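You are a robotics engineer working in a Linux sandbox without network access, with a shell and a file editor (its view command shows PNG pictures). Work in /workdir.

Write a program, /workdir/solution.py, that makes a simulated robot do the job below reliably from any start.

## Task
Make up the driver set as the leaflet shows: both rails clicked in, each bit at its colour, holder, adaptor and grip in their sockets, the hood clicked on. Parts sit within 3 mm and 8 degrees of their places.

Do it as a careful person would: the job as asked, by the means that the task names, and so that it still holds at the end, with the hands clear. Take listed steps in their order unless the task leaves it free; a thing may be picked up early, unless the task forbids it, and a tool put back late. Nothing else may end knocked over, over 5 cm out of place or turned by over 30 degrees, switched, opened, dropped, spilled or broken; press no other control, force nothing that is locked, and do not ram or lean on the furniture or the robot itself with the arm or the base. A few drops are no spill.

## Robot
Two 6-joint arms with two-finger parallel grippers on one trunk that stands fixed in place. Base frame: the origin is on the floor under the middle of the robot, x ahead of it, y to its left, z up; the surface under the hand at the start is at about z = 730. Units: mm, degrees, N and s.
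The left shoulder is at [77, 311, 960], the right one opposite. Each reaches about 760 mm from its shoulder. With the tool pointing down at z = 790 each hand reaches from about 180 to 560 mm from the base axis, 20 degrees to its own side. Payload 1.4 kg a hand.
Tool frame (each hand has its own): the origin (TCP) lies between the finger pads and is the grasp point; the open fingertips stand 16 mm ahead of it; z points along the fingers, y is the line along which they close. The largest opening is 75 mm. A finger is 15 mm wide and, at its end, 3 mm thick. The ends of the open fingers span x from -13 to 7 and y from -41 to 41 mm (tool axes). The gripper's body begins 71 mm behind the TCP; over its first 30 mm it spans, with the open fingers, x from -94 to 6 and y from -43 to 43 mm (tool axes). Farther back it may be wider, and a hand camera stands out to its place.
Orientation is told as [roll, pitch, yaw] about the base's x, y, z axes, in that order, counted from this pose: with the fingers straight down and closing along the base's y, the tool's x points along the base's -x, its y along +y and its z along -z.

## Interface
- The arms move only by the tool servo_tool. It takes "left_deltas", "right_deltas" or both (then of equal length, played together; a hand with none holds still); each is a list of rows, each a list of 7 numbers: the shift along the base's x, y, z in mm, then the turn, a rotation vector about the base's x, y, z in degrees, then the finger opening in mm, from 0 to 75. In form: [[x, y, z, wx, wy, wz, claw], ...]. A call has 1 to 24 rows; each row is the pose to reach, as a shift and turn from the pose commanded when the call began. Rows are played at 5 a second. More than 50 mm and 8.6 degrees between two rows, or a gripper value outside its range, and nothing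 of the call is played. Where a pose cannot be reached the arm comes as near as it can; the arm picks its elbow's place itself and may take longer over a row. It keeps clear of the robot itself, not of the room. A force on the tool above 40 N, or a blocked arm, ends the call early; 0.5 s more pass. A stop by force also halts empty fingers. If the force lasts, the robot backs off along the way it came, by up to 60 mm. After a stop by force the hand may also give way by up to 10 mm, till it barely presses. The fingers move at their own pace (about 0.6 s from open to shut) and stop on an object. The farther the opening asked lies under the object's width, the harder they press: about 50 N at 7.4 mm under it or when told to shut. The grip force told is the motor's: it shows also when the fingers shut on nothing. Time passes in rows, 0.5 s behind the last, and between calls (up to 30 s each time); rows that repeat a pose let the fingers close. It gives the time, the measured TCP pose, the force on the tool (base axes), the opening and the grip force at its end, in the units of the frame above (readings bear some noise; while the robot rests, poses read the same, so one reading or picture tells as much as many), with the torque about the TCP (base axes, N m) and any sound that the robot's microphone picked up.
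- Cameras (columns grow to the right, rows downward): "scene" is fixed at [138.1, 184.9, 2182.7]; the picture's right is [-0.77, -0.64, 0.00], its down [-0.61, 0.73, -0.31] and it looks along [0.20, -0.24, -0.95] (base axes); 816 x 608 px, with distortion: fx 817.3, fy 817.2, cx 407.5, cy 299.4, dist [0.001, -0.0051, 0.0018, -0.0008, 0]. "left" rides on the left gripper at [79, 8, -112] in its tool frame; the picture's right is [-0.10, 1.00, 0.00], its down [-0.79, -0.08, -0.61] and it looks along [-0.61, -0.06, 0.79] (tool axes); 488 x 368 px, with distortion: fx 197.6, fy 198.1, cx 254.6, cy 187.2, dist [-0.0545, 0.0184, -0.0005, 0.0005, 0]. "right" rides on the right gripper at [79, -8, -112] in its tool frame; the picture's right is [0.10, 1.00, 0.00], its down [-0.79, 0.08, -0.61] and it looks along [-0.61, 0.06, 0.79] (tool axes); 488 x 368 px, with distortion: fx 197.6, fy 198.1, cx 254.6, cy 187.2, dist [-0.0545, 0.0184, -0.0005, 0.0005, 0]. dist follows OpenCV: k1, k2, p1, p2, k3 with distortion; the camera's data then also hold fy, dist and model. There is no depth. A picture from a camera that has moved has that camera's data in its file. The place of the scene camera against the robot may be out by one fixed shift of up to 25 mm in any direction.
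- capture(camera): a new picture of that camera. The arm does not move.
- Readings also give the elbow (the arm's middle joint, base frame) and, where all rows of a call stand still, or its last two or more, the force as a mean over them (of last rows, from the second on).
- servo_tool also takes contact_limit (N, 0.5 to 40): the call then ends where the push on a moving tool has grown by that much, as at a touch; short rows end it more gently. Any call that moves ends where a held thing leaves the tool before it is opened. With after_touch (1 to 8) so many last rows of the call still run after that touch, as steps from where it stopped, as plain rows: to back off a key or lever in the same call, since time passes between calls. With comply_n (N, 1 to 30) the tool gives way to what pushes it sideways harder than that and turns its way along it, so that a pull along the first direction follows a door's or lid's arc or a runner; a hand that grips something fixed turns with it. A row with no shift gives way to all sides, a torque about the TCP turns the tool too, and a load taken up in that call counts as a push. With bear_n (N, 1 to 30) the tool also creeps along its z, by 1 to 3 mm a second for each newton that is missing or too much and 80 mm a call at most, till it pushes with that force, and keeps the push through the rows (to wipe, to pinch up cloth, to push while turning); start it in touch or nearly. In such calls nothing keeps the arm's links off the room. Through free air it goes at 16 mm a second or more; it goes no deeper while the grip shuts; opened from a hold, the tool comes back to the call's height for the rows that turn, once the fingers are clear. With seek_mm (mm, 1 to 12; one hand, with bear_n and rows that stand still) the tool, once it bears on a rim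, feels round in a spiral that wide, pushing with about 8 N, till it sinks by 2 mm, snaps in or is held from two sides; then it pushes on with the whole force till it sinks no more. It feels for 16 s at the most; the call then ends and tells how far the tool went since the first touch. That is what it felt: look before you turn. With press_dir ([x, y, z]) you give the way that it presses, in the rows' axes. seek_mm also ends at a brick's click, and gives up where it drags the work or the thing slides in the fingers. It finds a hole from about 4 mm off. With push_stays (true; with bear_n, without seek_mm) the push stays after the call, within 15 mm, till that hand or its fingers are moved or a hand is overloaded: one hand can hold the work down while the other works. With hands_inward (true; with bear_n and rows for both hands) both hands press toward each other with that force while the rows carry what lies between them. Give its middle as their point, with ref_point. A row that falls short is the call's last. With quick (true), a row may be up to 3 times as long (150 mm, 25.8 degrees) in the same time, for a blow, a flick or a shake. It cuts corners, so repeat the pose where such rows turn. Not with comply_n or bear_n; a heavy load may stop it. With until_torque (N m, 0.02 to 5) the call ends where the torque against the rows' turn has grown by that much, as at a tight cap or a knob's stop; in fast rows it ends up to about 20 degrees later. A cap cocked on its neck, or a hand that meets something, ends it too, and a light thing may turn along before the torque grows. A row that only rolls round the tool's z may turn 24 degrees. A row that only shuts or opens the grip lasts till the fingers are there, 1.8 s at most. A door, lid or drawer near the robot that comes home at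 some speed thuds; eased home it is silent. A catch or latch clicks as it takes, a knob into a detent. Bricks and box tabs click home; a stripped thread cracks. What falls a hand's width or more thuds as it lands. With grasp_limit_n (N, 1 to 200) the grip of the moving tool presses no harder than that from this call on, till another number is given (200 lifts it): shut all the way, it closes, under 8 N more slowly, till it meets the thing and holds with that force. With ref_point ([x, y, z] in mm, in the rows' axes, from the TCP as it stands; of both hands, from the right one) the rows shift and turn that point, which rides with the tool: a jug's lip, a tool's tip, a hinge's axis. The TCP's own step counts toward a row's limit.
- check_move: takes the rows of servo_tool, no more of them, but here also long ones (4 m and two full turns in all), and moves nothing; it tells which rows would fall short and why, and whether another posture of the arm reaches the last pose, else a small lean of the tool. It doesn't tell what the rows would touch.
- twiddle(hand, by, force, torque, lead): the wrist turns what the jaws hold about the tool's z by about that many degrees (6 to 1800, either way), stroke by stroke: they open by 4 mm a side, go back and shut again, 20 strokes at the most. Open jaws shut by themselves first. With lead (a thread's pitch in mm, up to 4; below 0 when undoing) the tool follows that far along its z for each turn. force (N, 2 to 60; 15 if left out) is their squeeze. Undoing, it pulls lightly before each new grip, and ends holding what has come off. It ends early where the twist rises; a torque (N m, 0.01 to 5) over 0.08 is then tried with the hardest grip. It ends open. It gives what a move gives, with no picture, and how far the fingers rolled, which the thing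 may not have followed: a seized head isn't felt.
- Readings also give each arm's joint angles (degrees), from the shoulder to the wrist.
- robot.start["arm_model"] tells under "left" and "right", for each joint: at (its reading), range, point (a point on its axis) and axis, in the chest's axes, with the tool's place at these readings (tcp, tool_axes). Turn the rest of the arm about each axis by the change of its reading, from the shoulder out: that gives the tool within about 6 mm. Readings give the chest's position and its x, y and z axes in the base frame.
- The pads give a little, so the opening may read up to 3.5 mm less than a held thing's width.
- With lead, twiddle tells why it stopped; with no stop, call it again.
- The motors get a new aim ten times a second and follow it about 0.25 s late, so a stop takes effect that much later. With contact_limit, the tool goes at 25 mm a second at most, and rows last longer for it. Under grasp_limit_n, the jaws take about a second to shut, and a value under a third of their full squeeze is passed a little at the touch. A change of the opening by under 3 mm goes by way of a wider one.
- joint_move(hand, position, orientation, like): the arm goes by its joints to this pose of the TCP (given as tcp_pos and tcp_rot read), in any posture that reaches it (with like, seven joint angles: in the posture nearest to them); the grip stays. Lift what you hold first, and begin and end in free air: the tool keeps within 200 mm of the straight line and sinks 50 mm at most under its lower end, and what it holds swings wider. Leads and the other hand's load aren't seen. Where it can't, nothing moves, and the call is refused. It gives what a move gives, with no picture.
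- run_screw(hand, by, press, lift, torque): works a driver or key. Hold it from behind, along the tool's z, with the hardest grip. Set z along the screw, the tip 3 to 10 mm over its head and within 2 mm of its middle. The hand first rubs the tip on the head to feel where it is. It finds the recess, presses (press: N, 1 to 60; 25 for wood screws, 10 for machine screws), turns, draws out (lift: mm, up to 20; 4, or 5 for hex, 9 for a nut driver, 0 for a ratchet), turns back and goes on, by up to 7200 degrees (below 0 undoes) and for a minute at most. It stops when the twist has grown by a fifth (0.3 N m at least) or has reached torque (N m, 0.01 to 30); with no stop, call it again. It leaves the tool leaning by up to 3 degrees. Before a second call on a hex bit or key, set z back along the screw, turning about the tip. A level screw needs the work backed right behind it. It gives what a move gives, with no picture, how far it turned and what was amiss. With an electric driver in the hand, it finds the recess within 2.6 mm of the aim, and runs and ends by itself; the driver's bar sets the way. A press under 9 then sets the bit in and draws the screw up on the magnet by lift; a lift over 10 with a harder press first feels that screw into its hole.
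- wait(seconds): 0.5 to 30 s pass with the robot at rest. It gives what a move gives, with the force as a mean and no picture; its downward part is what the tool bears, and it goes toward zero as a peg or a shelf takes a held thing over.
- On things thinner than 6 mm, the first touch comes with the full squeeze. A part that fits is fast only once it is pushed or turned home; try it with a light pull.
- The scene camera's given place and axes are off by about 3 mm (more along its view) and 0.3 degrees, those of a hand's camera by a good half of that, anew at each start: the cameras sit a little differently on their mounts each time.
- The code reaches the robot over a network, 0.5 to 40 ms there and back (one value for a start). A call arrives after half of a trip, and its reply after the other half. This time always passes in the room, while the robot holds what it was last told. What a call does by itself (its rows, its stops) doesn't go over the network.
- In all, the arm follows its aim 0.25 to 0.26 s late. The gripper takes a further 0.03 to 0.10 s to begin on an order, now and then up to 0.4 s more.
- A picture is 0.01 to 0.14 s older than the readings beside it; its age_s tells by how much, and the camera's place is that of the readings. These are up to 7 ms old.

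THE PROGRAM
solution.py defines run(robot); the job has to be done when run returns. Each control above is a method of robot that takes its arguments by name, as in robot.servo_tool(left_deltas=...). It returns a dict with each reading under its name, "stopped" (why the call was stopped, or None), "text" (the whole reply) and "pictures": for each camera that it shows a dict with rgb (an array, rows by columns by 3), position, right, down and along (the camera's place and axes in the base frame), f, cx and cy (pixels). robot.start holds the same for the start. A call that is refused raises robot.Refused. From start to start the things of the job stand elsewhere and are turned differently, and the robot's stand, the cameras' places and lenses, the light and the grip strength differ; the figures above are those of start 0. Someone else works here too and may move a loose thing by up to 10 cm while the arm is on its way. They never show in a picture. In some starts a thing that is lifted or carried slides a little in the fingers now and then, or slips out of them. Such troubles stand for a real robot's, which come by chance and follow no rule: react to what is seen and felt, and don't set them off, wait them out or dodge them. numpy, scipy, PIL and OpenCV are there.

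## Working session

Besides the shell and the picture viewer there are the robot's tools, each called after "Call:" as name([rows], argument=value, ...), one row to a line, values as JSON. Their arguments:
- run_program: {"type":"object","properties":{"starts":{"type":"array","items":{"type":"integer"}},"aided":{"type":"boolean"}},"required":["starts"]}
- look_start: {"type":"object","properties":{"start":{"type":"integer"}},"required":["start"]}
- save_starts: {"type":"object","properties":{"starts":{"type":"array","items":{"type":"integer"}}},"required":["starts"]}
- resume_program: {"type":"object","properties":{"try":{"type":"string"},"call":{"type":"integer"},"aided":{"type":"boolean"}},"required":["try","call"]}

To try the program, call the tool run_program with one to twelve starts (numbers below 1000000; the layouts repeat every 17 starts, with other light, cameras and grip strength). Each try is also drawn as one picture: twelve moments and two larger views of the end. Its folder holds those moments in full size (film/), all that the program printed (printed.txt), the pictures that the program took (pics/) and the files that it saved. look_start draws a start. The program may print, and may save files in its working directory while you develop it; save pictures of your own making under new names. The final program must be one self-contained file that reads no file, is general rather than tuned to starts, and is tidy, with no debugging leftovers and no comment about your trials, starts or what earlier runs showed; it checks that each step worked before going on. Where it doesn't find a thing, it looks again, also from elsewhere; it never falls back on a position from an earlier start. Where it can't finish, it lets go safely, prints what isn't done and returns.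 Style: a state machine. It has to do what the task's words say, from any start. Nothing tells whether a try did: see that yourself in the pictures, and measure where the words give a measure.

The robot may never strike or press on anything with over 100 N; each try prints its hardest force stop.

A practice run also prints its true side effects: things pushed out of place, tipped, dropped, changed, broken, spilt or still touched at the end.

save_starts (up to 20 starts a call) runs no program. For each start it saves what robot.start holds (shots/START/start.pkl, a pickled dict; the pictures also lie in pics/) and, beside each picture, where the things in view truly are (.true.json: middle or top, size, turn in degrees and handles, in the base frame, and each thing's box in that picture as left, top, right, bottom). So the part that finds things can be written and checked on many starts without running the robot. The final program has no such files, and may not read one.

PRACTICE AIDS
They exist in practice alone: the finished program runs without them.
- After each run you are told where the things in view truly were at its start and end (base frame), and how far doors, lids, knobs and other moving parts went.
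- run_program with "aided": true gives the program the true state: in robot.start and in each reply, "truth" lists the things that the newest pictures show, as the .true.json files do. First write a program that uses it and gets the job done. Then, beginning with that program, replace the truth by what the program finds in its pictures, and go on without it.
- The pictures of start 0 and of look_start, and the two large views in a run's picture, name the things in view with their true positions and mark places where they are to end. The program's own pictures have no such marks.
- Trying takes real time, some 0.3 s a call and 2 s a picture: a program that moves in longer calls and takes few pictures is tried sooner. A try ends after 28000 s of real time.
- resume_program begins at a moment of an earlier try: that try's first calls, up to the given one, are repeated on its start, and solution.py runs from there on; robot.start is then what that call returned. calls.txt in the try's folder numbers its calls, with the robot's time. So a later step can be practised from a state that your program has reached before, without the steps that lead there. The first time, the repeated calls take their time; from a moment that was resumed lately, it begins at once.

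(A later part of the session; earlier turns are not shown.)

View /workdir/v/a.png

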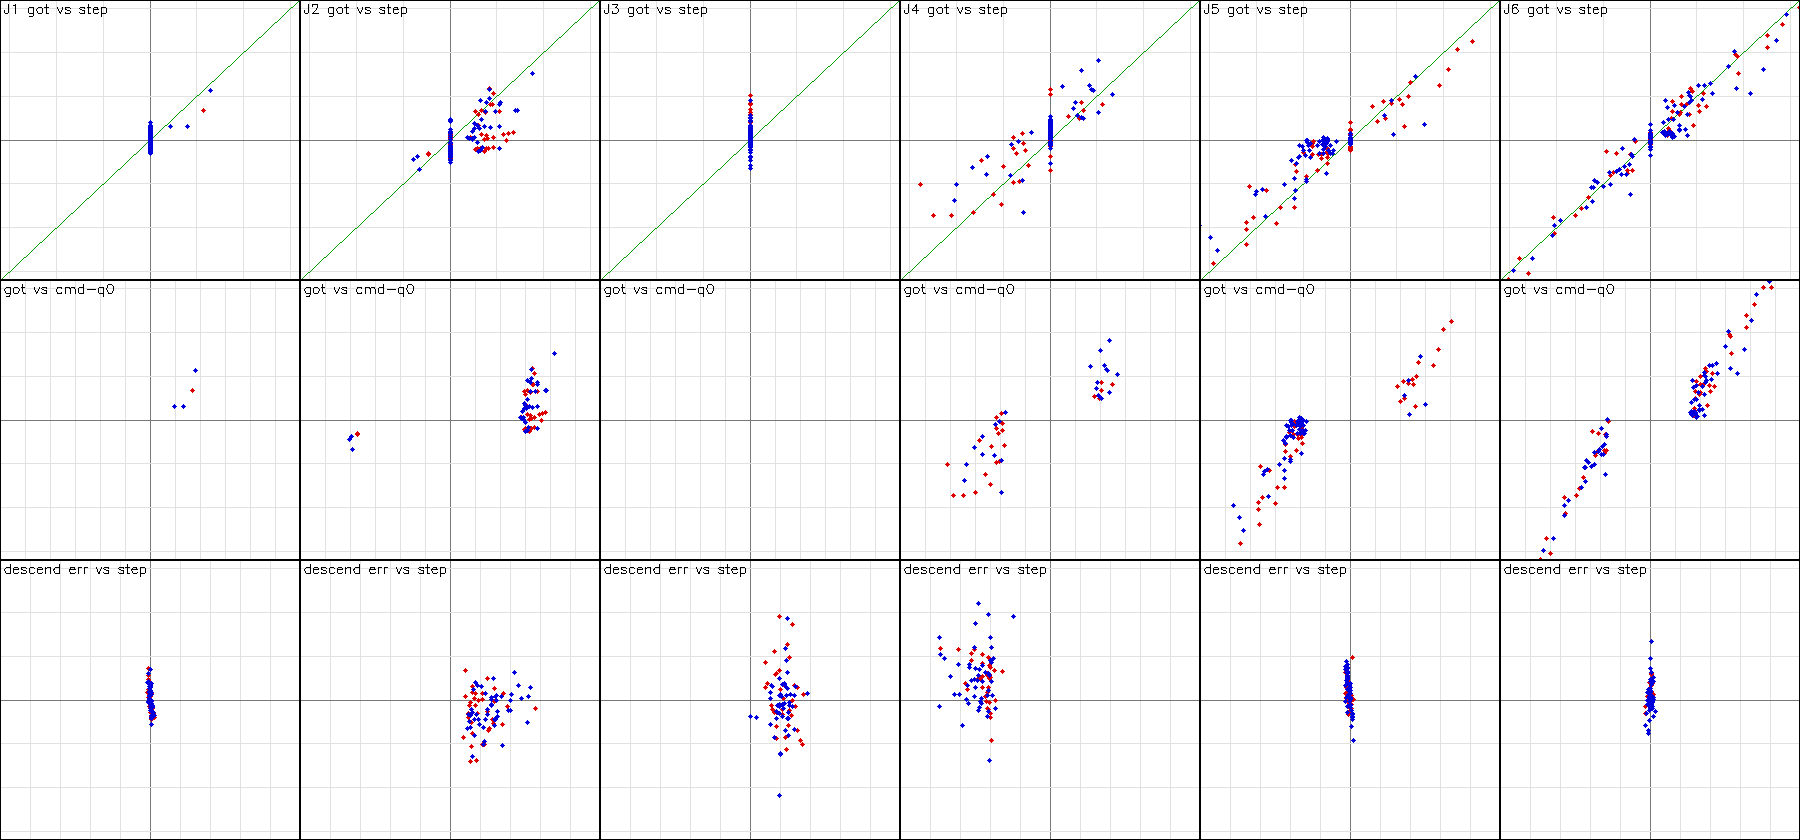

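```bash
cd /workdir && wc -l src/*.py && cat src/05_dev.py src/10_geom.py src/20_solid.py src/25_parts.py
```

```text
     1 src/05_dev.py
    93 src/10_geom.py
    95 src/20_solid.py
   109 src/25_parts.py
   294 src/30_vision.py
    97 src/32_relief.py
   162 src/34_kinds.py
   184 src/36_finder.py
    81 src/40_chain.py
   226 src/50_arm.py
   194 src/60_bench.py
   128 src/70_plan.py
    95 src/80_hands.py
   298 src/90_job.py
  2057 total
import sys; sys.path.insert(0, "/workdir/dev"); from hooks import log, shot, wrap, finish, halt  #D
import collections
import copy
import enum
import functools
import itertools

import cv2
import numpy as np
from scipy.linalg import block_diag
from scipy.spatial.transform import Rotation
from scipy.stats import qmc

# ---------------------------------------------------------------------------------------------
# Geometry. Poses are 4 x 4 matrices; lengths are in mm and angles in degrees.
# ---------------------------------------------------------------------------------------------

EX, EY, EZ = np.eye(3)
TOOL_DOWN = np.diag([-1.0, 1.0, -1.0])


def turn(vector):
    return cv2.Rodrigues(np.radians(np.asarray(vector, float)))[0]


def turn_of(matrix):
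    return np.degrees(Rotation.from_matrix(matrix).as_rotvec())


def pose(place=(0, 0, 0), axes=None):
    out = np.eye(4)
    out[:3, 3] = place
    if axes is not None:
        out[:3, :3] = axes
    return out


def inverse(frame):
    return pose(-frame[:3, :3].T @ frame[:3, 3], frame[:3, :3].T)


def carry(frame, points):
    return np.asarray(points, float) @ frame[:3, :3].T + frame[:3, 3]


def carry_each(frames, points):
    """The points as each of many frames carries them."""
    return np.float32(points) @ np.float32(frames[:, :3, :3]).swapaxes(1, 2) + np.float32(frames[:, None, :3, 3])


def shifted(frames, shift):
    out = np.array(frames)
    out[..., :3, 3] += shift
    return out


def level_poses(places, headings):
    """Every heading at every place."""
    turns = np.array([pose(axes=turn(EZ * heading)) for heading in headings])
    return shifted(np.tile(turns, (len(places), 1, 1)), np.repeat(places, len(turns), axis=0))


def lattice(*ranges):
    return np.stack(np.meshgrid(*ranges, indexing="ij"), -1).reshape(-1, len(ranges)).astype(float)


def nudged(frame, step):
    """The frame shifted by step[:3] and turned about its own origin by step[3:], in base axes."""
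    return pose(frame[:3, 3] + step[:3], turn(step[3:]) @ frame[:3, :3])


def step_between(start, end):
    return np.r_[end[:3, 3] - start[:3, 3], turn_of(end[:3, :3] @ start[:3, :3].T)]


def length(vector):
    return float(np.linalg.norm(vector))


def unit(vector):
    return vector / np.maximum(np.linalg.norm(vector, axis=-1, keepdims=True), 1e-9)


def azimuth(vector):
    return float(np.degrees(np.arctan2(vector[1], vector[0])))


def angle_between(a, b):
    return float(np.degrees(np.arccos(np.clip(unit(a) @ unit(b), -1, 1))))


def tool_axes(heading, lean, roll=0.0):
    """A tool that leans forward along the heading and is then rolled about its fingers."""
    return turn(EZ * heading) @ turn(-EY * lean) @ turn(EZ * roll) @ TOOL_DOWN


# ---------------------------------------------------------------------------------------------
# Solid models: everything is made of convex pieces of one colour each.
# ---------------------------------------------------------------------------------------------

class Piece:
    """A convex solid between two rings of corners. The edges of a piece of trust 0 are not used."""

    def __init__(self, low, high, colour, side=None, trust=1.0):
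        low, high = np.asarray(low, float), np.asarray(high, float)
        count = len(low)
        self.corners = np.vstack([low, high])
        self.trust = trust
        here, ahead = np.arange(count), np.roll(np.arange(count), -1)
        walls = np.cross(high[ahead] - low, high - low[ahead])
        caps = [np.cross(ring - ring.mean(0), ring[ahead] - ring.mean(0)).sum(0) for ring in (low, high)]
        normals = unit(np.vstack([walls, caps]))
        centres = np.vstack([(low + high + low[ahead] + high[ahead]) / 4, low.mean(0), high.mean(0)])
        outward = np.sign(np.sum(normals * (centres - self.corners.mean(0)), axis=1))
        self.normals = normals * outward[:, None]
        self.offsets = np.sum(self.normals * centres, axis=1)
        self.colours = np.array([colour if side is None else side] * count + [colour] * 2, float)
        self.ends = np.vstack([np.c_[here, ahead], np.c_[here, ahead] + count, np.c_[ahead, ahead + count]])
        self.faces = np.vstack([np.c_[here, np.full(count, count)], np.c_[here, np.full(count, count + 1)],
                                np.c_[here, ahead]])
        self.sharp = np.r_[np.ones(2 * count, bool), np.full(count, count < 9)]

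    def samples(self):
        """Points well inside, the more the larger the piece looks."""
        low, high = self.corners.min(0), self.corners.max(0)
        rim = np.minimum(1.6, (high - low) / 2.1)
        points = low + rim + (high - low - 2 * rim) * qmc.Halton(3, scramble=False).random(120)[1:]
        inside = (points @ self.normals.T < self.offsets - 0.8 * np.abs(self.normals) @ rim).all(1)
        return points[inside][:int(min(np.prod(np.sort(high - low)[1:]) / 14, 40))]


def box(x, y, z, colour, side=None, trust=1.0):
    ring = np.array([(x[0], y[0]), (x[1], y[0]), (x[1], y[1]), (x[0], y[1])], float)
    return Piece(np.c_[ring, [z[0]] * 4], np.c_[ring, [z[1]] * 4], colour, side, trust)


def rod(width, z, colour, side=None, at=(0, 0), trust=1.0):
    """An upright cylinder, or a cone if two widths are given."""
    angles = np.arange(16) * np.pi / 8
    ring = np.c_[np.cos(angles), np.sin(angles)] * 0.5064
    low, high = (np.c_[ring * w + at, [h] * 16] for w, h in zip(np.broadcast_to(width, 2), z))
    return Piece(low, high, colour, side, trust)


def hexagon(flats, z, colour, side=None, at=(0, 0), trust=1.0, corner=0.0):
    """An upright hexagonal prism with a corner in the given direction."""
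    angles = np.radians(np.arange(6) * 60 + corner)
    ring = np.c_[np.cos(angles), np.sin(angles)] * flats / np.sqrt(3) + at
    return Piece(np.c_[ring, [z[0]] * 6], np.c_[ring, [z[1]] * 6], colour, side, trust)


def about(middle, size):
    return middle - size / 2, middle + size / 2


class Shape:
    """Pieces that move together. Clear ones take up room, but do not show."""

    def __init__(self, pieces, clear=()):
        self.pieces, self.bulk = pieces, pieces + list(clear)
        first_face = np.cumsum([0] + [len(p.normals) for p in pieces])
        self.first_corner = np.cumsum([0] + [len(p.corners) for p in pieces])[:-1]
        self.corners = np.vstack([p.corners for p in pieces])
        self.normals = np.vstack([p.normals for p in pieces])
        self.offsets = np.concatenate([p.offsets for p in pieces])
        self.ends = np.vstack([p.corners[p.ends] for p in pieces])
        self.faces = np.vstack([p.faces + first for p, first in zip(pieces, first_face)])
        self.sharp = np.concatenate([p.sharp for p in pieces])
        self.trust = np.concatenate([np.full(len(p.ends), p.trust) for p in pieces])

    def cloud(self):
        """Points along all edges, for finding out what the shape would run into."""
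        points = np.vstack([np.linspace(a, b, int(length(b - a) / 8) + 2)
                            for piece in self.bulk for a, b in piece.corners[piece.ends]])
        return points[np.unique(np.floor(points / 6), axis=0, return_index=True)[1]]


class Body:
    """A shape at a pose. play: how far the pose may be out (x, y, z, then turns); None if fixed."""

    def __init__(self, shape, frame, play=None, on_hand=False, used=True):
        self.shape, self.frame, self.play, self.on_hand, self.used = shape, frame, play, on_hand, used
        self.seen = self.match = 0.0
        self.spread = None

    def backdrop(self):
        """A stand-in that only hides what lies behind it."""
        return Body(self.shape, self.frame, None, self.on_hand, False)


# ---------------------------------------------------------------------------------------------
# The things of the job. The board's and the case's origin is under the middle of the case, with
# the colour patches toward +x; a part's origin is the middle of its foot.
# ---------------------------------------------------------------------------------------------

WOOD, BROWN, BROWN_SIDE = (175, 145, 95), (120, 85, 54), (70, 43, 21)
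TEAL, TEAL_SIDE, DARK, STEEL = (25, 41, 42), (15, 24, 22), (18, 17, 16), (42, 34, 26)
UNKNOWN = (78, 100, 92)                     # taken for whatever no model covers: the table's colour
COLOURS = {"red": ((171, 38, 38), (110, 17, 12)), "orange": ((219, 110, 45), (142, 58, 14)),       # top, side
           "yellow": ((224, 188, 36), (158, 120, 14)), "green": ((45, 108, 45), (39, 86, 32)),
           "blue": ((34, 68, 135), (27, 46, 90)), "purple": ((83, 49, 115), (52, 27, 63)),
           "pink": ((215, 126, 143), (155, 80, 90)), "white": ((225, 222, 205), (180, 172, 150))}
BIT_PLACES = dict(zip(COLOURS, (80.0, 58.0, 36.0, 14.0, -14.0, -36.0, -58.0, -80.0)))
RACK_HOLES = [(x, y) for x in (-20, 40) for y in (180, 220, 260, 300)]
STAND_HOLES = [(-35, -180), (-35, -235)]
BOARD_X, BOARD_Y, BOARD_THICK = (-100, 180), (-400, 400), 10.0
PLATE, RAIL_X, SOCKET_X, LIP_X = 5.9, 7.0, -16.5, -5.0


def spot(width, height, at=(0, 0), trust=1.0):
    """A round hole, as it looks from above."""
    return rod(width, (height, height + 0.05), DARK, None, at, trust)


def board_shape():
    pieces = [box(BOARD_X, BOARD_Y, (-BOARD_THICK, 0), WOOD, (120, 90, 50), 0.5),
              box(about(-87, 14), about(333.5, 107), (0, 0.05), (205, 200, 190)),
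              box(about(-35, 28), about(-207.5, 105), (0, 13.9), BROWN, BROWN_SIDE)]
    pieces += [box(about(x, 28), about(240, 170), (0, 13.9), BROWN, BROWN_SIDE) for x in (-20, 40)]
    pieces += [spot(8.5, 13.9, at) for at in RACK_HOLES + STAND_HOLES]
    for a, b in itertools.product((1, -1), repeat=2):
        pieces += [box(sorted((a * 50, a * 25)), sorted((b * 113, b * 105)), (0, 3.2), BROWN, BROWN_SIDE),
                   box(sorted((a * 50, a * 42)), sorted((b * 113, b * 88)), (0, 3.2), BROWN, BROWN_SIDE)]
    return Shape(pieces)


def case_shape():
    pieces = [box(about(0, 82), about(0, 208), (0, PLATE), TEAL, TEAL_SIDE)]
    pieces += [box(about(34.1, 13.2), about(y, 17.3), (PLATE, PLATE + 0.05), COLOURS[name][0])
               for name, y in BIT_PLACES.items()]
    for y, top, side in ((60, (170, 170, 170), (35, 50, 52)), (0, (160, 135, 45), (35, 42, 20))):
        at = (SOCKET_X, y)
        pieces += [rod(15, (PLATE, 17.9), side, None, at, 0), rod(15, (17.9, 18.9), top, side, at),
                   hexagon(7, (18.9, 18.95), DARK, None, at)]
    at, top, side = (SOCKET_X, -60.1), (190, 90, 55), (120, 50, 28)
    pieces += [rod(25.3, (PLATE, 15.5), top, side, at, 0.3), rod(25.3, (15.5, 17.5), top, side, at),
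               rod(21.2, (17.5, 17.55), (95, 38, 20), None, at)]
    walls = [((-32, -30), (-97.5, 97.5), 12.1), ((20, 22), (-97.5, 97.5), 12.1), ((-32, 22), (95.5, 97.5), 12.1),
             ((-32, 22), (-97.5, -95.5), 12.1), ((-3.4, -1.4), (-93, 93), 11), ((15.4, 17.4), (-93, 93), 11)]
    pieces += [box(x, y, (PLATE, top), TEAL, (19, 36, 41), 0.3) for x, y, top in walls]
    return Shape(pieces)


def rail_shape():
    holes = [hexagon(8, (14, 14.05), (25, 25, 27), None, (x, 0), corner=30) for x in (-33, -11, 11, 33)]
    return Shape([box(about(0, 88), about(0, 16), (0, 14), (98, 101, 101), (56, 53, 48))] + holes)


def bit_shape(colours):
    return Shape([rod(6.9, (0, 23), STEEL, trust=0.6), rod(11.9, (23, 37.7), *colours),
                  rod((6.6, 4.5), (37.7, 49.5), (75, 68, 58), trust=0.1)])


def holder_shape():
    """Its body mirrors what is around it; the shank and the hole in its top show best."""
    return Shape([rod(6.9, (0, 22), (50, 38, 24)), rod(12, (22, 53), (127, 105, 73), trust=0.15),
                  rod(12, (53, 54), (225, 220, 205), (127, 105, 73), trust=0.4), spot(7.2, 54, trust=1.5)])


def adaptor_shape():
    return Shape([rod(7, (0, 21.7), (98, 62, 12)), rod(12.8, (21.7, 34.9), (160, 130, 45), (105, 69, 13)),
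                  rod(7.2, (34.9, 45), (180, 155, 65), (103, 66, 11), trust=0.4)])


def grip_shape():
    orange = (125, 51, 23)
    return Shape([rod((17, 20.3), (0, 5), orange), rod(20.3, (5, 13), orange), rod(20.6, (13, 25), (18, 16, 15)),
                  rod(20.3, (25, 28), orange), rod((20.3, 14.5), (28, 37), orange),
                  rod(10.9, (37, 50), (150, 165, 185), (55, 60, 58)), spot(7, 50)])


def hood_shape():
    """The clear walls hardly show; its red rim and its label do."""
    red, rim = (150, 70, 50), (0, 1.7)
    return Shape([box((-101, 101), (-29.7, -27.7), rim, red), box((-101, 101), (27.7, 29.7), rim, red),
                  box((-101, -99), (-29.7, 29.7), rim, red), box((99, 101), (-29.7, 29.7), rim, red),
                  box(about(0, 61), about(0, 16.4), (60.1, 60.2), (52, 72, 76))],
                 [box(about(x, 25), about(0, 58), (0, 60), DARK) for x in np.arange(-87.5, 88, 25)])


def leaflet_shape():
    """The sloping sheet; its origin is the middle of its lower edge."""
    ring = np.array([(0, 0), (148, 261), (149, 261), (149, 0)])
    return Shape([Piece(*(np.c_[ring[:, 0], [y] * 4, ring[:, 1]] for y in (-212, 212)), UNKNOWN, (215, 210, 195))])


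def finger_shape(opening):
    """The fingers as the hand's camera sees them, and a mask over the gripper's body."""
    grey = (52, 52, 54)
    pieces = [box((-100, 12), (-75, 75), (-135, -44), grey, None, 0)]
    for s in (1, -1):
        rings = [[(near, s * (opening / 2 + inner), z), (near, s * (opening / 2 + outer), z),
                  (far, s * (opening / 2 + outer), z), (far, s * (opening / 2 + inner), z)]
                 for z, near, far, inner, outer in ((14.1, 7.6, -4.3, -0.4, 2.5), (-12.2, 7.3, -28.3, 0.2, 7.3),
                                                    (-44.5, 6.7, -60, 1.0, 21.3))]
        pieces += [Piece(rings[0], rings[1], grey), Piece(rings[1], rings[2], grey)]
    return Shape(pieces)
```

```bash
cd /workdir && cat src/40_chain.py src/50_arm.py
```

```text
# ---------------------------------------------------------------------------------------------
# Kinematics
# ---------------------------------------------------------------------------------------------

JOINTS = [0, 1, 3, 4, 5, 6]                 # the readings that belong to real joints
STRAIGHT = 14.0                             # the elbow's angle when the arm is stretched


def wrapped(angle):
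    return (angle + 180) % 360 - 180


class Chain:
    """Kinematics of one arm: a swivel, three parallel joints and two wrist joints whose axes meet."""

    def __init__(self, start, side):
        model = start["arm_model"][side]
        chest = pose(start["chest position"], Rotation.from_matrix(np.array(start["chest axes"]).T).as_matrix())
        self.zero = np.array(model["at"])[JOINTS]
        self.low, self.high = np.array(model["range"])[JOINTS].T
        self.points = carry(chest, np.array(model["point"])[JOINTS])
        self.axes = unit(np.array(model["axis"])[JOINTS] @ chest[:3, :3].T)
        self.crosses = np.array([np.cross(np.eye(3), axis) for axis in self.axes])
        self.tool = chest @ pose(model["tcp"], Rotation.from_matrix(np.array(model["tool_axes"]).T).as_matrix())
        self.shoulder = self.points[0]

        self.plain = np.r_[self.zero[:4], 90.0, self.zero[5]]
        tool, axes, points = self.links(self.plain)
        wrist = points[5] + axes[5] * ((points[4] - points[5]) @ axes[5])
        self.wrist = carry(inverse(tool), wrist)
        self.outward = np.cross(axes[1], EZ)
        self.bones = np.diff((np.vstack([self.shoulder, points[1:4], wrist]) @ np.c_[self.outward, EZ]) @ [1, 1j])
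        self.gimbal = Rotation.from_matrix(np.c_[axes[4], axes[1], np.cross(axes[4], axes[1])]).as_matrix()
        self.from_gimbal = tool[:3, :3].T @ self.gimbal
        self.senses = np.sign([axes[0, 2], axes[5] @ self.gimbal[:, 2]])

    def links(self, angles):
        """The tool's pose, and each joint's axis and a point on it."""
        bend = np.radians(np.asarray(angles, float) - self.zero)[..., None, None]
        steps = np.zeros(bend.shape[:-2] + (4, 4))
        steps[..., :3, :3] = (np.eye(3) + np.sin(bend) * self.crosses
                              + (1 - np.cos(bend)) * (self.crosses @ self.crosses))
        steps[..., :3, 3] = self.points - np.einsum("...jab,jb->...ja", steps[..., :3, :3], self.points)
        steps[..., 3, 3] = 1
        for k in range(1, 6):
            steps[..., k, :, :] = steps[..., k - 1, :, :] @ steps[..., k, :, :]
        axes = np.einsum("...jab,jb->...ja", steps[..., :3, :3], self.axes)
        points = np.einsum("...jab,jb->...ja", steps[..., :3, :3], self.points) + steps[..., :3, 3]
        return steps[..., 5, :, :] @ self.tool, axes, points

    def forward(self, angles):
        return self.links(angles)[0]

    def rates(self, angles, point=None):
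        """How a point of the tool moves (mm) and turns (degrees) for a degree of each joint."""
        tool, axes, points = self.links(angles)
        point = tool[:3, 3] if point is None else point
        return np.vstack([np.radians(np.cross(axes, point - points)).T, axes.T])

    def solve(self, frames):
        """Joint angles for tool poses, and the room that is left: mm of reach or twice the degrees to a limit."""
        frames = np.asarray(frames, float)
        flat = frames.reshape(-1, 4, 4)
        wrist = flat[:, :3, :3] @ self.wrist + flat[:, :3, 3] - self.shoulder
        swing = np.arctan2(wrist[:, 1], wrist[:, 0]) - np.radians(azimuth(self.outward))
        back = Rotation.from_rotvec(-swing[:, None] * EZ).as_matrix()
        rest = self.gimbal.T @ back @ flat[:, :3, :3] @ self.from_gimbal
        pitch = np.arctan2(rest[:, 0, 2], rest[:, 2, 2])
        side, roll = -np.arcsin(np.clip(rest[:, 1, 2], -1, 1)), np.arctan2(rest[:, 1, 0], rest[:, 1, 1])
        stub, upper, fore, hand = self.bones
        span = np.hypot(wrist[:, 0], wrist[:, 1]) + 1j * wrist[:, 2] - stub - hand * np.exp(-1j * pitch)
        fold = np.arccos(np.clip((abs(span) ** 2 - abs(upper) ** 2 - abs(fore) ** 2) / abs(2 * upper * fore), -1, 1))
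        lift = np.angle(span) - np.angle(abs(upper) + abs(fore) * np.exp(-1j * fold))
        first, second = np.angle(upper) - lift, np.angle(fore) - (lift - fold)
        bends = np.c_[swing * self.senses[0], first, second - first, pitch - second, side, roll * self.senses[1]]
        angles = wrapped(self.plain + np.degrees(bends))
        room = np.minimum(abs(upper) + abs(fore) - abs(span),
                          2 * np.minimum(angles - self.low, self.high - angles).min(1))
        return angles.reshape(frames.shape[:-2] + (6,)), room.reshape(frames.shape[:-2])


# ---------------------------------------------------------------------------------------------
# One arm. "tool" is the pose that the motors tell, "true" the pose that the pictures have shown.
# ---------------------------------------------------------------------------------------------

LAG = np.array([0.27, 1.42, 0.72, 0.68, 0.72, 0.68])        # how far friction holds each joint back
DROOP = np.array([0.0, 0.2, 0.05, 0.0, 0.0, 0.0])           # where in that band gravity leaves it
JERK = np.array([0.16, 0.17, 0.28, 0.13, 0.13, 0.13])       # how uncertain a joint's stop is
SPRING = np.array([70.0, 70.0, 70.0, 10.0, 10.0, 10.0])     # the joints' stiffness, N m per radian
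WIDE_OPEN = 75.0


class Setback(Exception):
    """A step did not go as planned."""


class Sag:
    """Learns from pictures how far the hand truly is from its readings, posture by posture."""

    STEADY = np.array([0.8, 1.0, 1.2, 2.0, 1.8, 1.8]) ** 2
    CHANGING = np.array([0.25, 0.5, 0.6, 0.9, 0.7, 0.5]) ** 2
    SLACK = np.array([0.15, 0.1, 0.1, 0.2, 0.1, 0.1]) ** 2
    SHIFT = np.diag([12.0, 12.0, 4.0, 0.0, 0.0, 0.0]) ** 2
    FRAME = np.diag([3.0, 3.0, 3.0, 0.3, 0.3, 0.3]) ** 2
    SPAN = np.array([45.0, 35.0, 45.0, 45.0, 40.0, 70.0])

    def __init__(self, chain):
        self.chain = chain
        self.travel = 0.0
        self.looks = []
        self.shift = np.zeros(3)            # the part of the error that no posture changes

    def site(self, angles, travel):
        return angles[None], self.chain.rates(angles)[None], np.array([travel])

    def likeness(self, these, those):
        (qa, ja, ta), (qb, jb, tb) = these, those
        near = np.exp(-0.5 * np.sum(((qa[:, None] - qb) / self.SPAN) ** 2, axis=2))[..., None]
        recent = np.exp(-np.abs(ta[:, None] - tb) / 4.0)[..., None]
        joints = self.STEADY + near * self.CHANGING + recent * self.SLACK
        blocks = np.einsum("aij,abj,bkj->aibk", ja, joints, jb)
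        blocks += (0.5 + 0.5 * near[:, None]) * self.FRAME[None, :, None, :] + self.SHIFT[None, :, None, :]
        return blocks.reshape(6 * len(qa), 6 * len(qb))

    def learn(self, angles, error, spread):
        if len(self.looks) >= 45:
            older = self.sites[0][:-3] / self.SPAN
            gaps = np.linalg.norm(older[:, None] - older, axis=2) + 99 * np.tri(len(older))
            del self.looks[gaps.min(1).argmin()]
        self.looks.append((self.site(angles, self.travel), error, spread))
        sites, errors, spreads = zip(*self.looks)
        self.sites = [np.concatenate(column) for column in zip(*sites)]
        self.inverse = np.linalg.inv(self.likeness(self.sites, self.sites) + block_diag(*spreads))
        self.weights = self.inverse @ np.concatenate(errors)
        self.shift = (self.SHIFT @ self.weights.reshape(-1, 6).sum(0))[:3]

    def expect(self, angles, travel=0.0):
        """The likely error at these angles, reached after that much more travel, and its covariance."""
        here = self.site(angles, self.travel + travel)
        own = self.likeness(here, here)
        if not self.looks:
            return np.zeros(6), own
        shared = self.likeness(here, self.sites)
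        return shared @ self.weights, own - shared @ self.inverse @ shared.T


class Arm:
    def __init__(self, robot, side):
        self.robot, self.side = robot, side
        self.chain = Chain(robot.start, side)
        self.sag = Sag(self.chain)
        self.angles, self.heard = self.chain.zero, ""
        self.take(robot.start)
        self.command, self.claw = self.angles, min(self.opening, WIDE_OPEN)
        self.bias = np.zeros(6)
        self.mount = self.told_mount = inverse(self.tool) @ camera_pose(robot.start["pictures"][side])
        self.calibrated, self.adrift, self.parked, self.load = False, False, False, None

    def take(self, reply):
        rot = Rotation.from_euler("xyz", reply[self.side + "_tcp_rot"], degrees=True).as_matrix()
        self.note(pose(reply[self.side + "_tcp_pos"], rot @ TOOL_DOWN),
                  np.array(reply[self.side + "_joint angles"])[JOINTS])
        self.opening = reply[self.side + "_opening"]
        self.heard += str(reply.get("heard", ""))
        self.force = np.array(reply[self.side + "_contact_force"])  #D

    def note(self, tool, rough):
        """Sharpens the rounded joint angles with the tool's pose."""
        rates = self.chain.rates(rough)
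        angles = rough + np.linalg.solve(rates.T @ rates + np.eye(6),
                                         rates.T @ step_between(self.chain.forward(rough), tool))
        self.sag.travel += np.abs(angles - self.angles).max()
        self.angles, self.tool = angles, self.chain.forward(angles)
        self.true = nudged(self.tool, self.sag.expect(angles)[0])

    def solve(self, frames):
        """Rough joint angles for true poses, and the room that they leave."""
        return self.chain.solve(shifted(frames, -self.sag.shift))

    def angles_for(self, frame):
        """The joint readings at which the hand truly has this pose."""
        angles = self.solve(frame)[0]
        for _ in range(3):
            error = self.sag.expect(angles, np.abs(angles - self.angles).max())[0]
            angles = self.chain.solve(nudged(frame, -error))[0]
        return angles

    def send(self, commands, claws=None):
        """Plays joint commands, with more rows put between any two that lie too far apart."""
        claws = np.broadcast_to(self.claw if claws is None else claws, len(commands)).clip(0, WIDE_OPEN)
        rows = [(self.command, self.claw)]
        for command, claw in zip(np.clip(commands, self.chain.low + 0.3, self.chain.high - 0.3), claws):
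            step = step_between(*self.chain.forward(np.array([rows[-1][0], command])))
            count = int(max(length(step[:3]) / 46, length(step[3:]) / 8.0)) + 1
            rows += [(between, float(claw)) for between in np.linspace(rows[-1][0], command, count + 1)[1:]]
        for first in range(1, len(rows), 24):
            some, aim = rows[first:first + 24], self.chain.forward(self.command)
            deltas = [step_between(aim, self.chain.forward(command)).tolist() + [claw] for command, claw in some]
            reply = self.robot.servo_tool(**{self.side + "_deltas": deltas})
            self.take(reply)
            self.command, self.claw = some[-1]
            if reply["stopped"]:
                self.command, self.bias, self.adrift = self.angles, np.zeros(6), True
                raise Setback(reply["stopped"])

    def rows_along(self, path, pace, ease):
        """Commands for a path of joint angles: paced, and set ahead of each joint by its friction."""
        path = np.array([self.angles] + list(path))
        frames = self.chain.forward(path)
        steps = np.array([step_between(a, b) for a, b in zip(frames, frames[1:])])
        cost = np.hypot(np.linalg.norm(steps[:, :3], axis=1) / 42, np.linalg.norm(steps[:, 3:], axis=1) / 7.5)
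        along = np.r_[0, np.cumsum(cost + 1e-6)]
        marks = [along[-1]]
        while marks[-1] > 0:
            marks.append(marks[-1] - min(pace, 0.06 * 2.2 ** (len(marks) - 1) if ease else pace))
        marks = (np.array(marks[-2::-1]) - marks[-1]) * along[-1] / (along[-1] - marks[-1])
        wanted = np.array([np.interp(marks, along, column) for column in path.T]).T
        lead, rows = np.clip(self.command - self.bias - self.angles + DROOP, -LAG, LAG), []
        for before, angles in zip(np.vstack([path[0], wanted]), wanted):
            lead = np.clip(lead + 8 * (angles - before), -LAG, LAG)
            rows.append(angles + lead - DROOP)
        return rows

    def line(self, start, goal):
        """Joint angles along the straight line between two postures."""
        first, last = self.chain.forward(np.array([start, goal]))
        step = step_between(first, last)
        shares = np.linspace(0, 1, int(length(step[:3]) / 10 + length(step[3:]) / 3) + 2)
        return list(self.chain.solve([nudged(first, step * share) for share in shares])[0][1:])

    def move(self, frames, claw=None, pace=1.0, rest=True):
        """Takes the hand along straight lines through these true poses."""
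        path = [self.angles]
        for frame in frames:
            path += self.line(path[-1], self.angles_for(frame))
        rows = self.rows_along(path[1:], pace, rest)
        if rest:
            rows += [rows[-1], 0.3 * rows[-1] + 0.7 * (path[-1] - DROOP)]
        self.bias, self.parked = np.zeros(6), False
        self.send(rows, claw)
        if rest and length(step_between(self.tool, self.chain.forward(path[-1]))[:3]) > 18:
            self.adrift = True
            raise Setback("the hand fell short")

    def trim(self, point, wish, weights):
        """A small step (shift of a point on the tool, turn) by those joints that can make it most exactly."""
        rates = self.chain.rates(self.angles, point - self.sag.shift) * np.asarray(weights)[:, None]
        wish, best = wish * weights, (np.inf, None)
        for chosen in itertools.product((0.0, 1.0), repeat=6):
            some = rates * chosen
            step = np.linalg.solve(some.T @ some + 0.02 * np.eye(6), some.T @ wish)
            cost = np.sum((some @ step - wish) ** 2) + np.sum((some * JERK) ** 2)
            best = min(best, (cost, step), key=lambda pair: pair[0])
        step = best[1]
        moving = np.abs(step) > 0.04
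        if moving.any():
            goal, lead = self.angles + step - DROOP, np.sign(step) * moving * LAG
            self.send([goal + lead - 0.6 * step, goal + lead - 0.2 * step, goal + lead, goal + lead, goal + 0.2 * lead])
        return moving.any()

    def press(self, point, step, force, claw=None):
        """Moves a point of the tool by a step (shift, turn about it) while it pushes down with this force."""
        goal = nudged(pose(point), np.asarray(step, float)) @ pose(-point) @ self.true
        target = self.angles + self.solve(goal)[0] - self.solve(self.true)[0]
        rates = np.degrees(self.chain.rates(self.angles, point - self.sag.shift)[2]) / 1000
        bias = np.degrees(-force * rates / SPRING)
        rows = self.rows_along(self.line(self.angles, target), 0.08, False)
        rows += [rows[-1]] * 2
        shares = np.minimum(np.arange(1, len(rows) + 1) / (len(rows) - 1), 1)[:, None]
        rows, self.bias = rows + self.bias + shares * (bias - self.bias), bias
        self.send(rows, None if claw is None else np.interp(range(len(rows)), (0, len(rows) - 2), (self.claw, claw)))

    def relax(self):
        self.bias = np.zeros(6)
        self.send([self.angles])

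    def set_claw(self, claw):
        self.send([self.command], claw)

    def reset_aim(self, frame):
        """Goes to a pose in free air by a call that makes the commanded pose known again."""
        command = np.clip(self.angles_for(frame), self.chain.low + 2, self.chain.high - 2) - DROOP
        aim = self.chain.forward(command)
        rot = Rotation.from_matrix(aim[:3, :3] @ TOOL_DOWN).as_euler("xyz", degrees=True)
        self.take(self.robot.joint_move(hand=self.side, position=aim[:3, 3].tolist(), orientation=rot.tolist(),
                                        like=np.insert(command, 2, 0).tolist()))
        self.command, self.bias, self.adrift = command, np.zeros(6), False

    def picture(self):
        """A view from the hand's camera, at the pose that is expected and with the play that this has."""
        reply = self.robot.capture(camera=self.side)
        picture = reply["pictures"][self.side]
        self.heard += str(reply.get("heard", ""))
        self.note(camera_pose(picture) @ inverse(self.told_mount), self.angles)
        view = View(picture, self.true, self.mount)
        view.play = np.linalg.inv(2 * self.sag.expect(self.angles)[1] + np.diag([0.5, 0.5, 0.5, 0.2, 0.2, 0.2]) ** 2)
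        return view

    def learn(self, view):
        """Takes in what the picture itself, without the expectation, tells of the hand's pose."""
        weight = np.linalg.inv(view.spread)
        spread = np.linalg.inv(weight - view.play + stiffness([30, 30, 30, 10, 10, 10]))
        error = step_between(self.tool, self.true) + spread @ weight @ step_between(self.true, view.frame)
        self.sag.learn(self.angles, error, spread + np.diag([0.05, 0.05, 0.05, 0.02, 0.02, 0.02]) ** 2)
        self.true = view.frame
```

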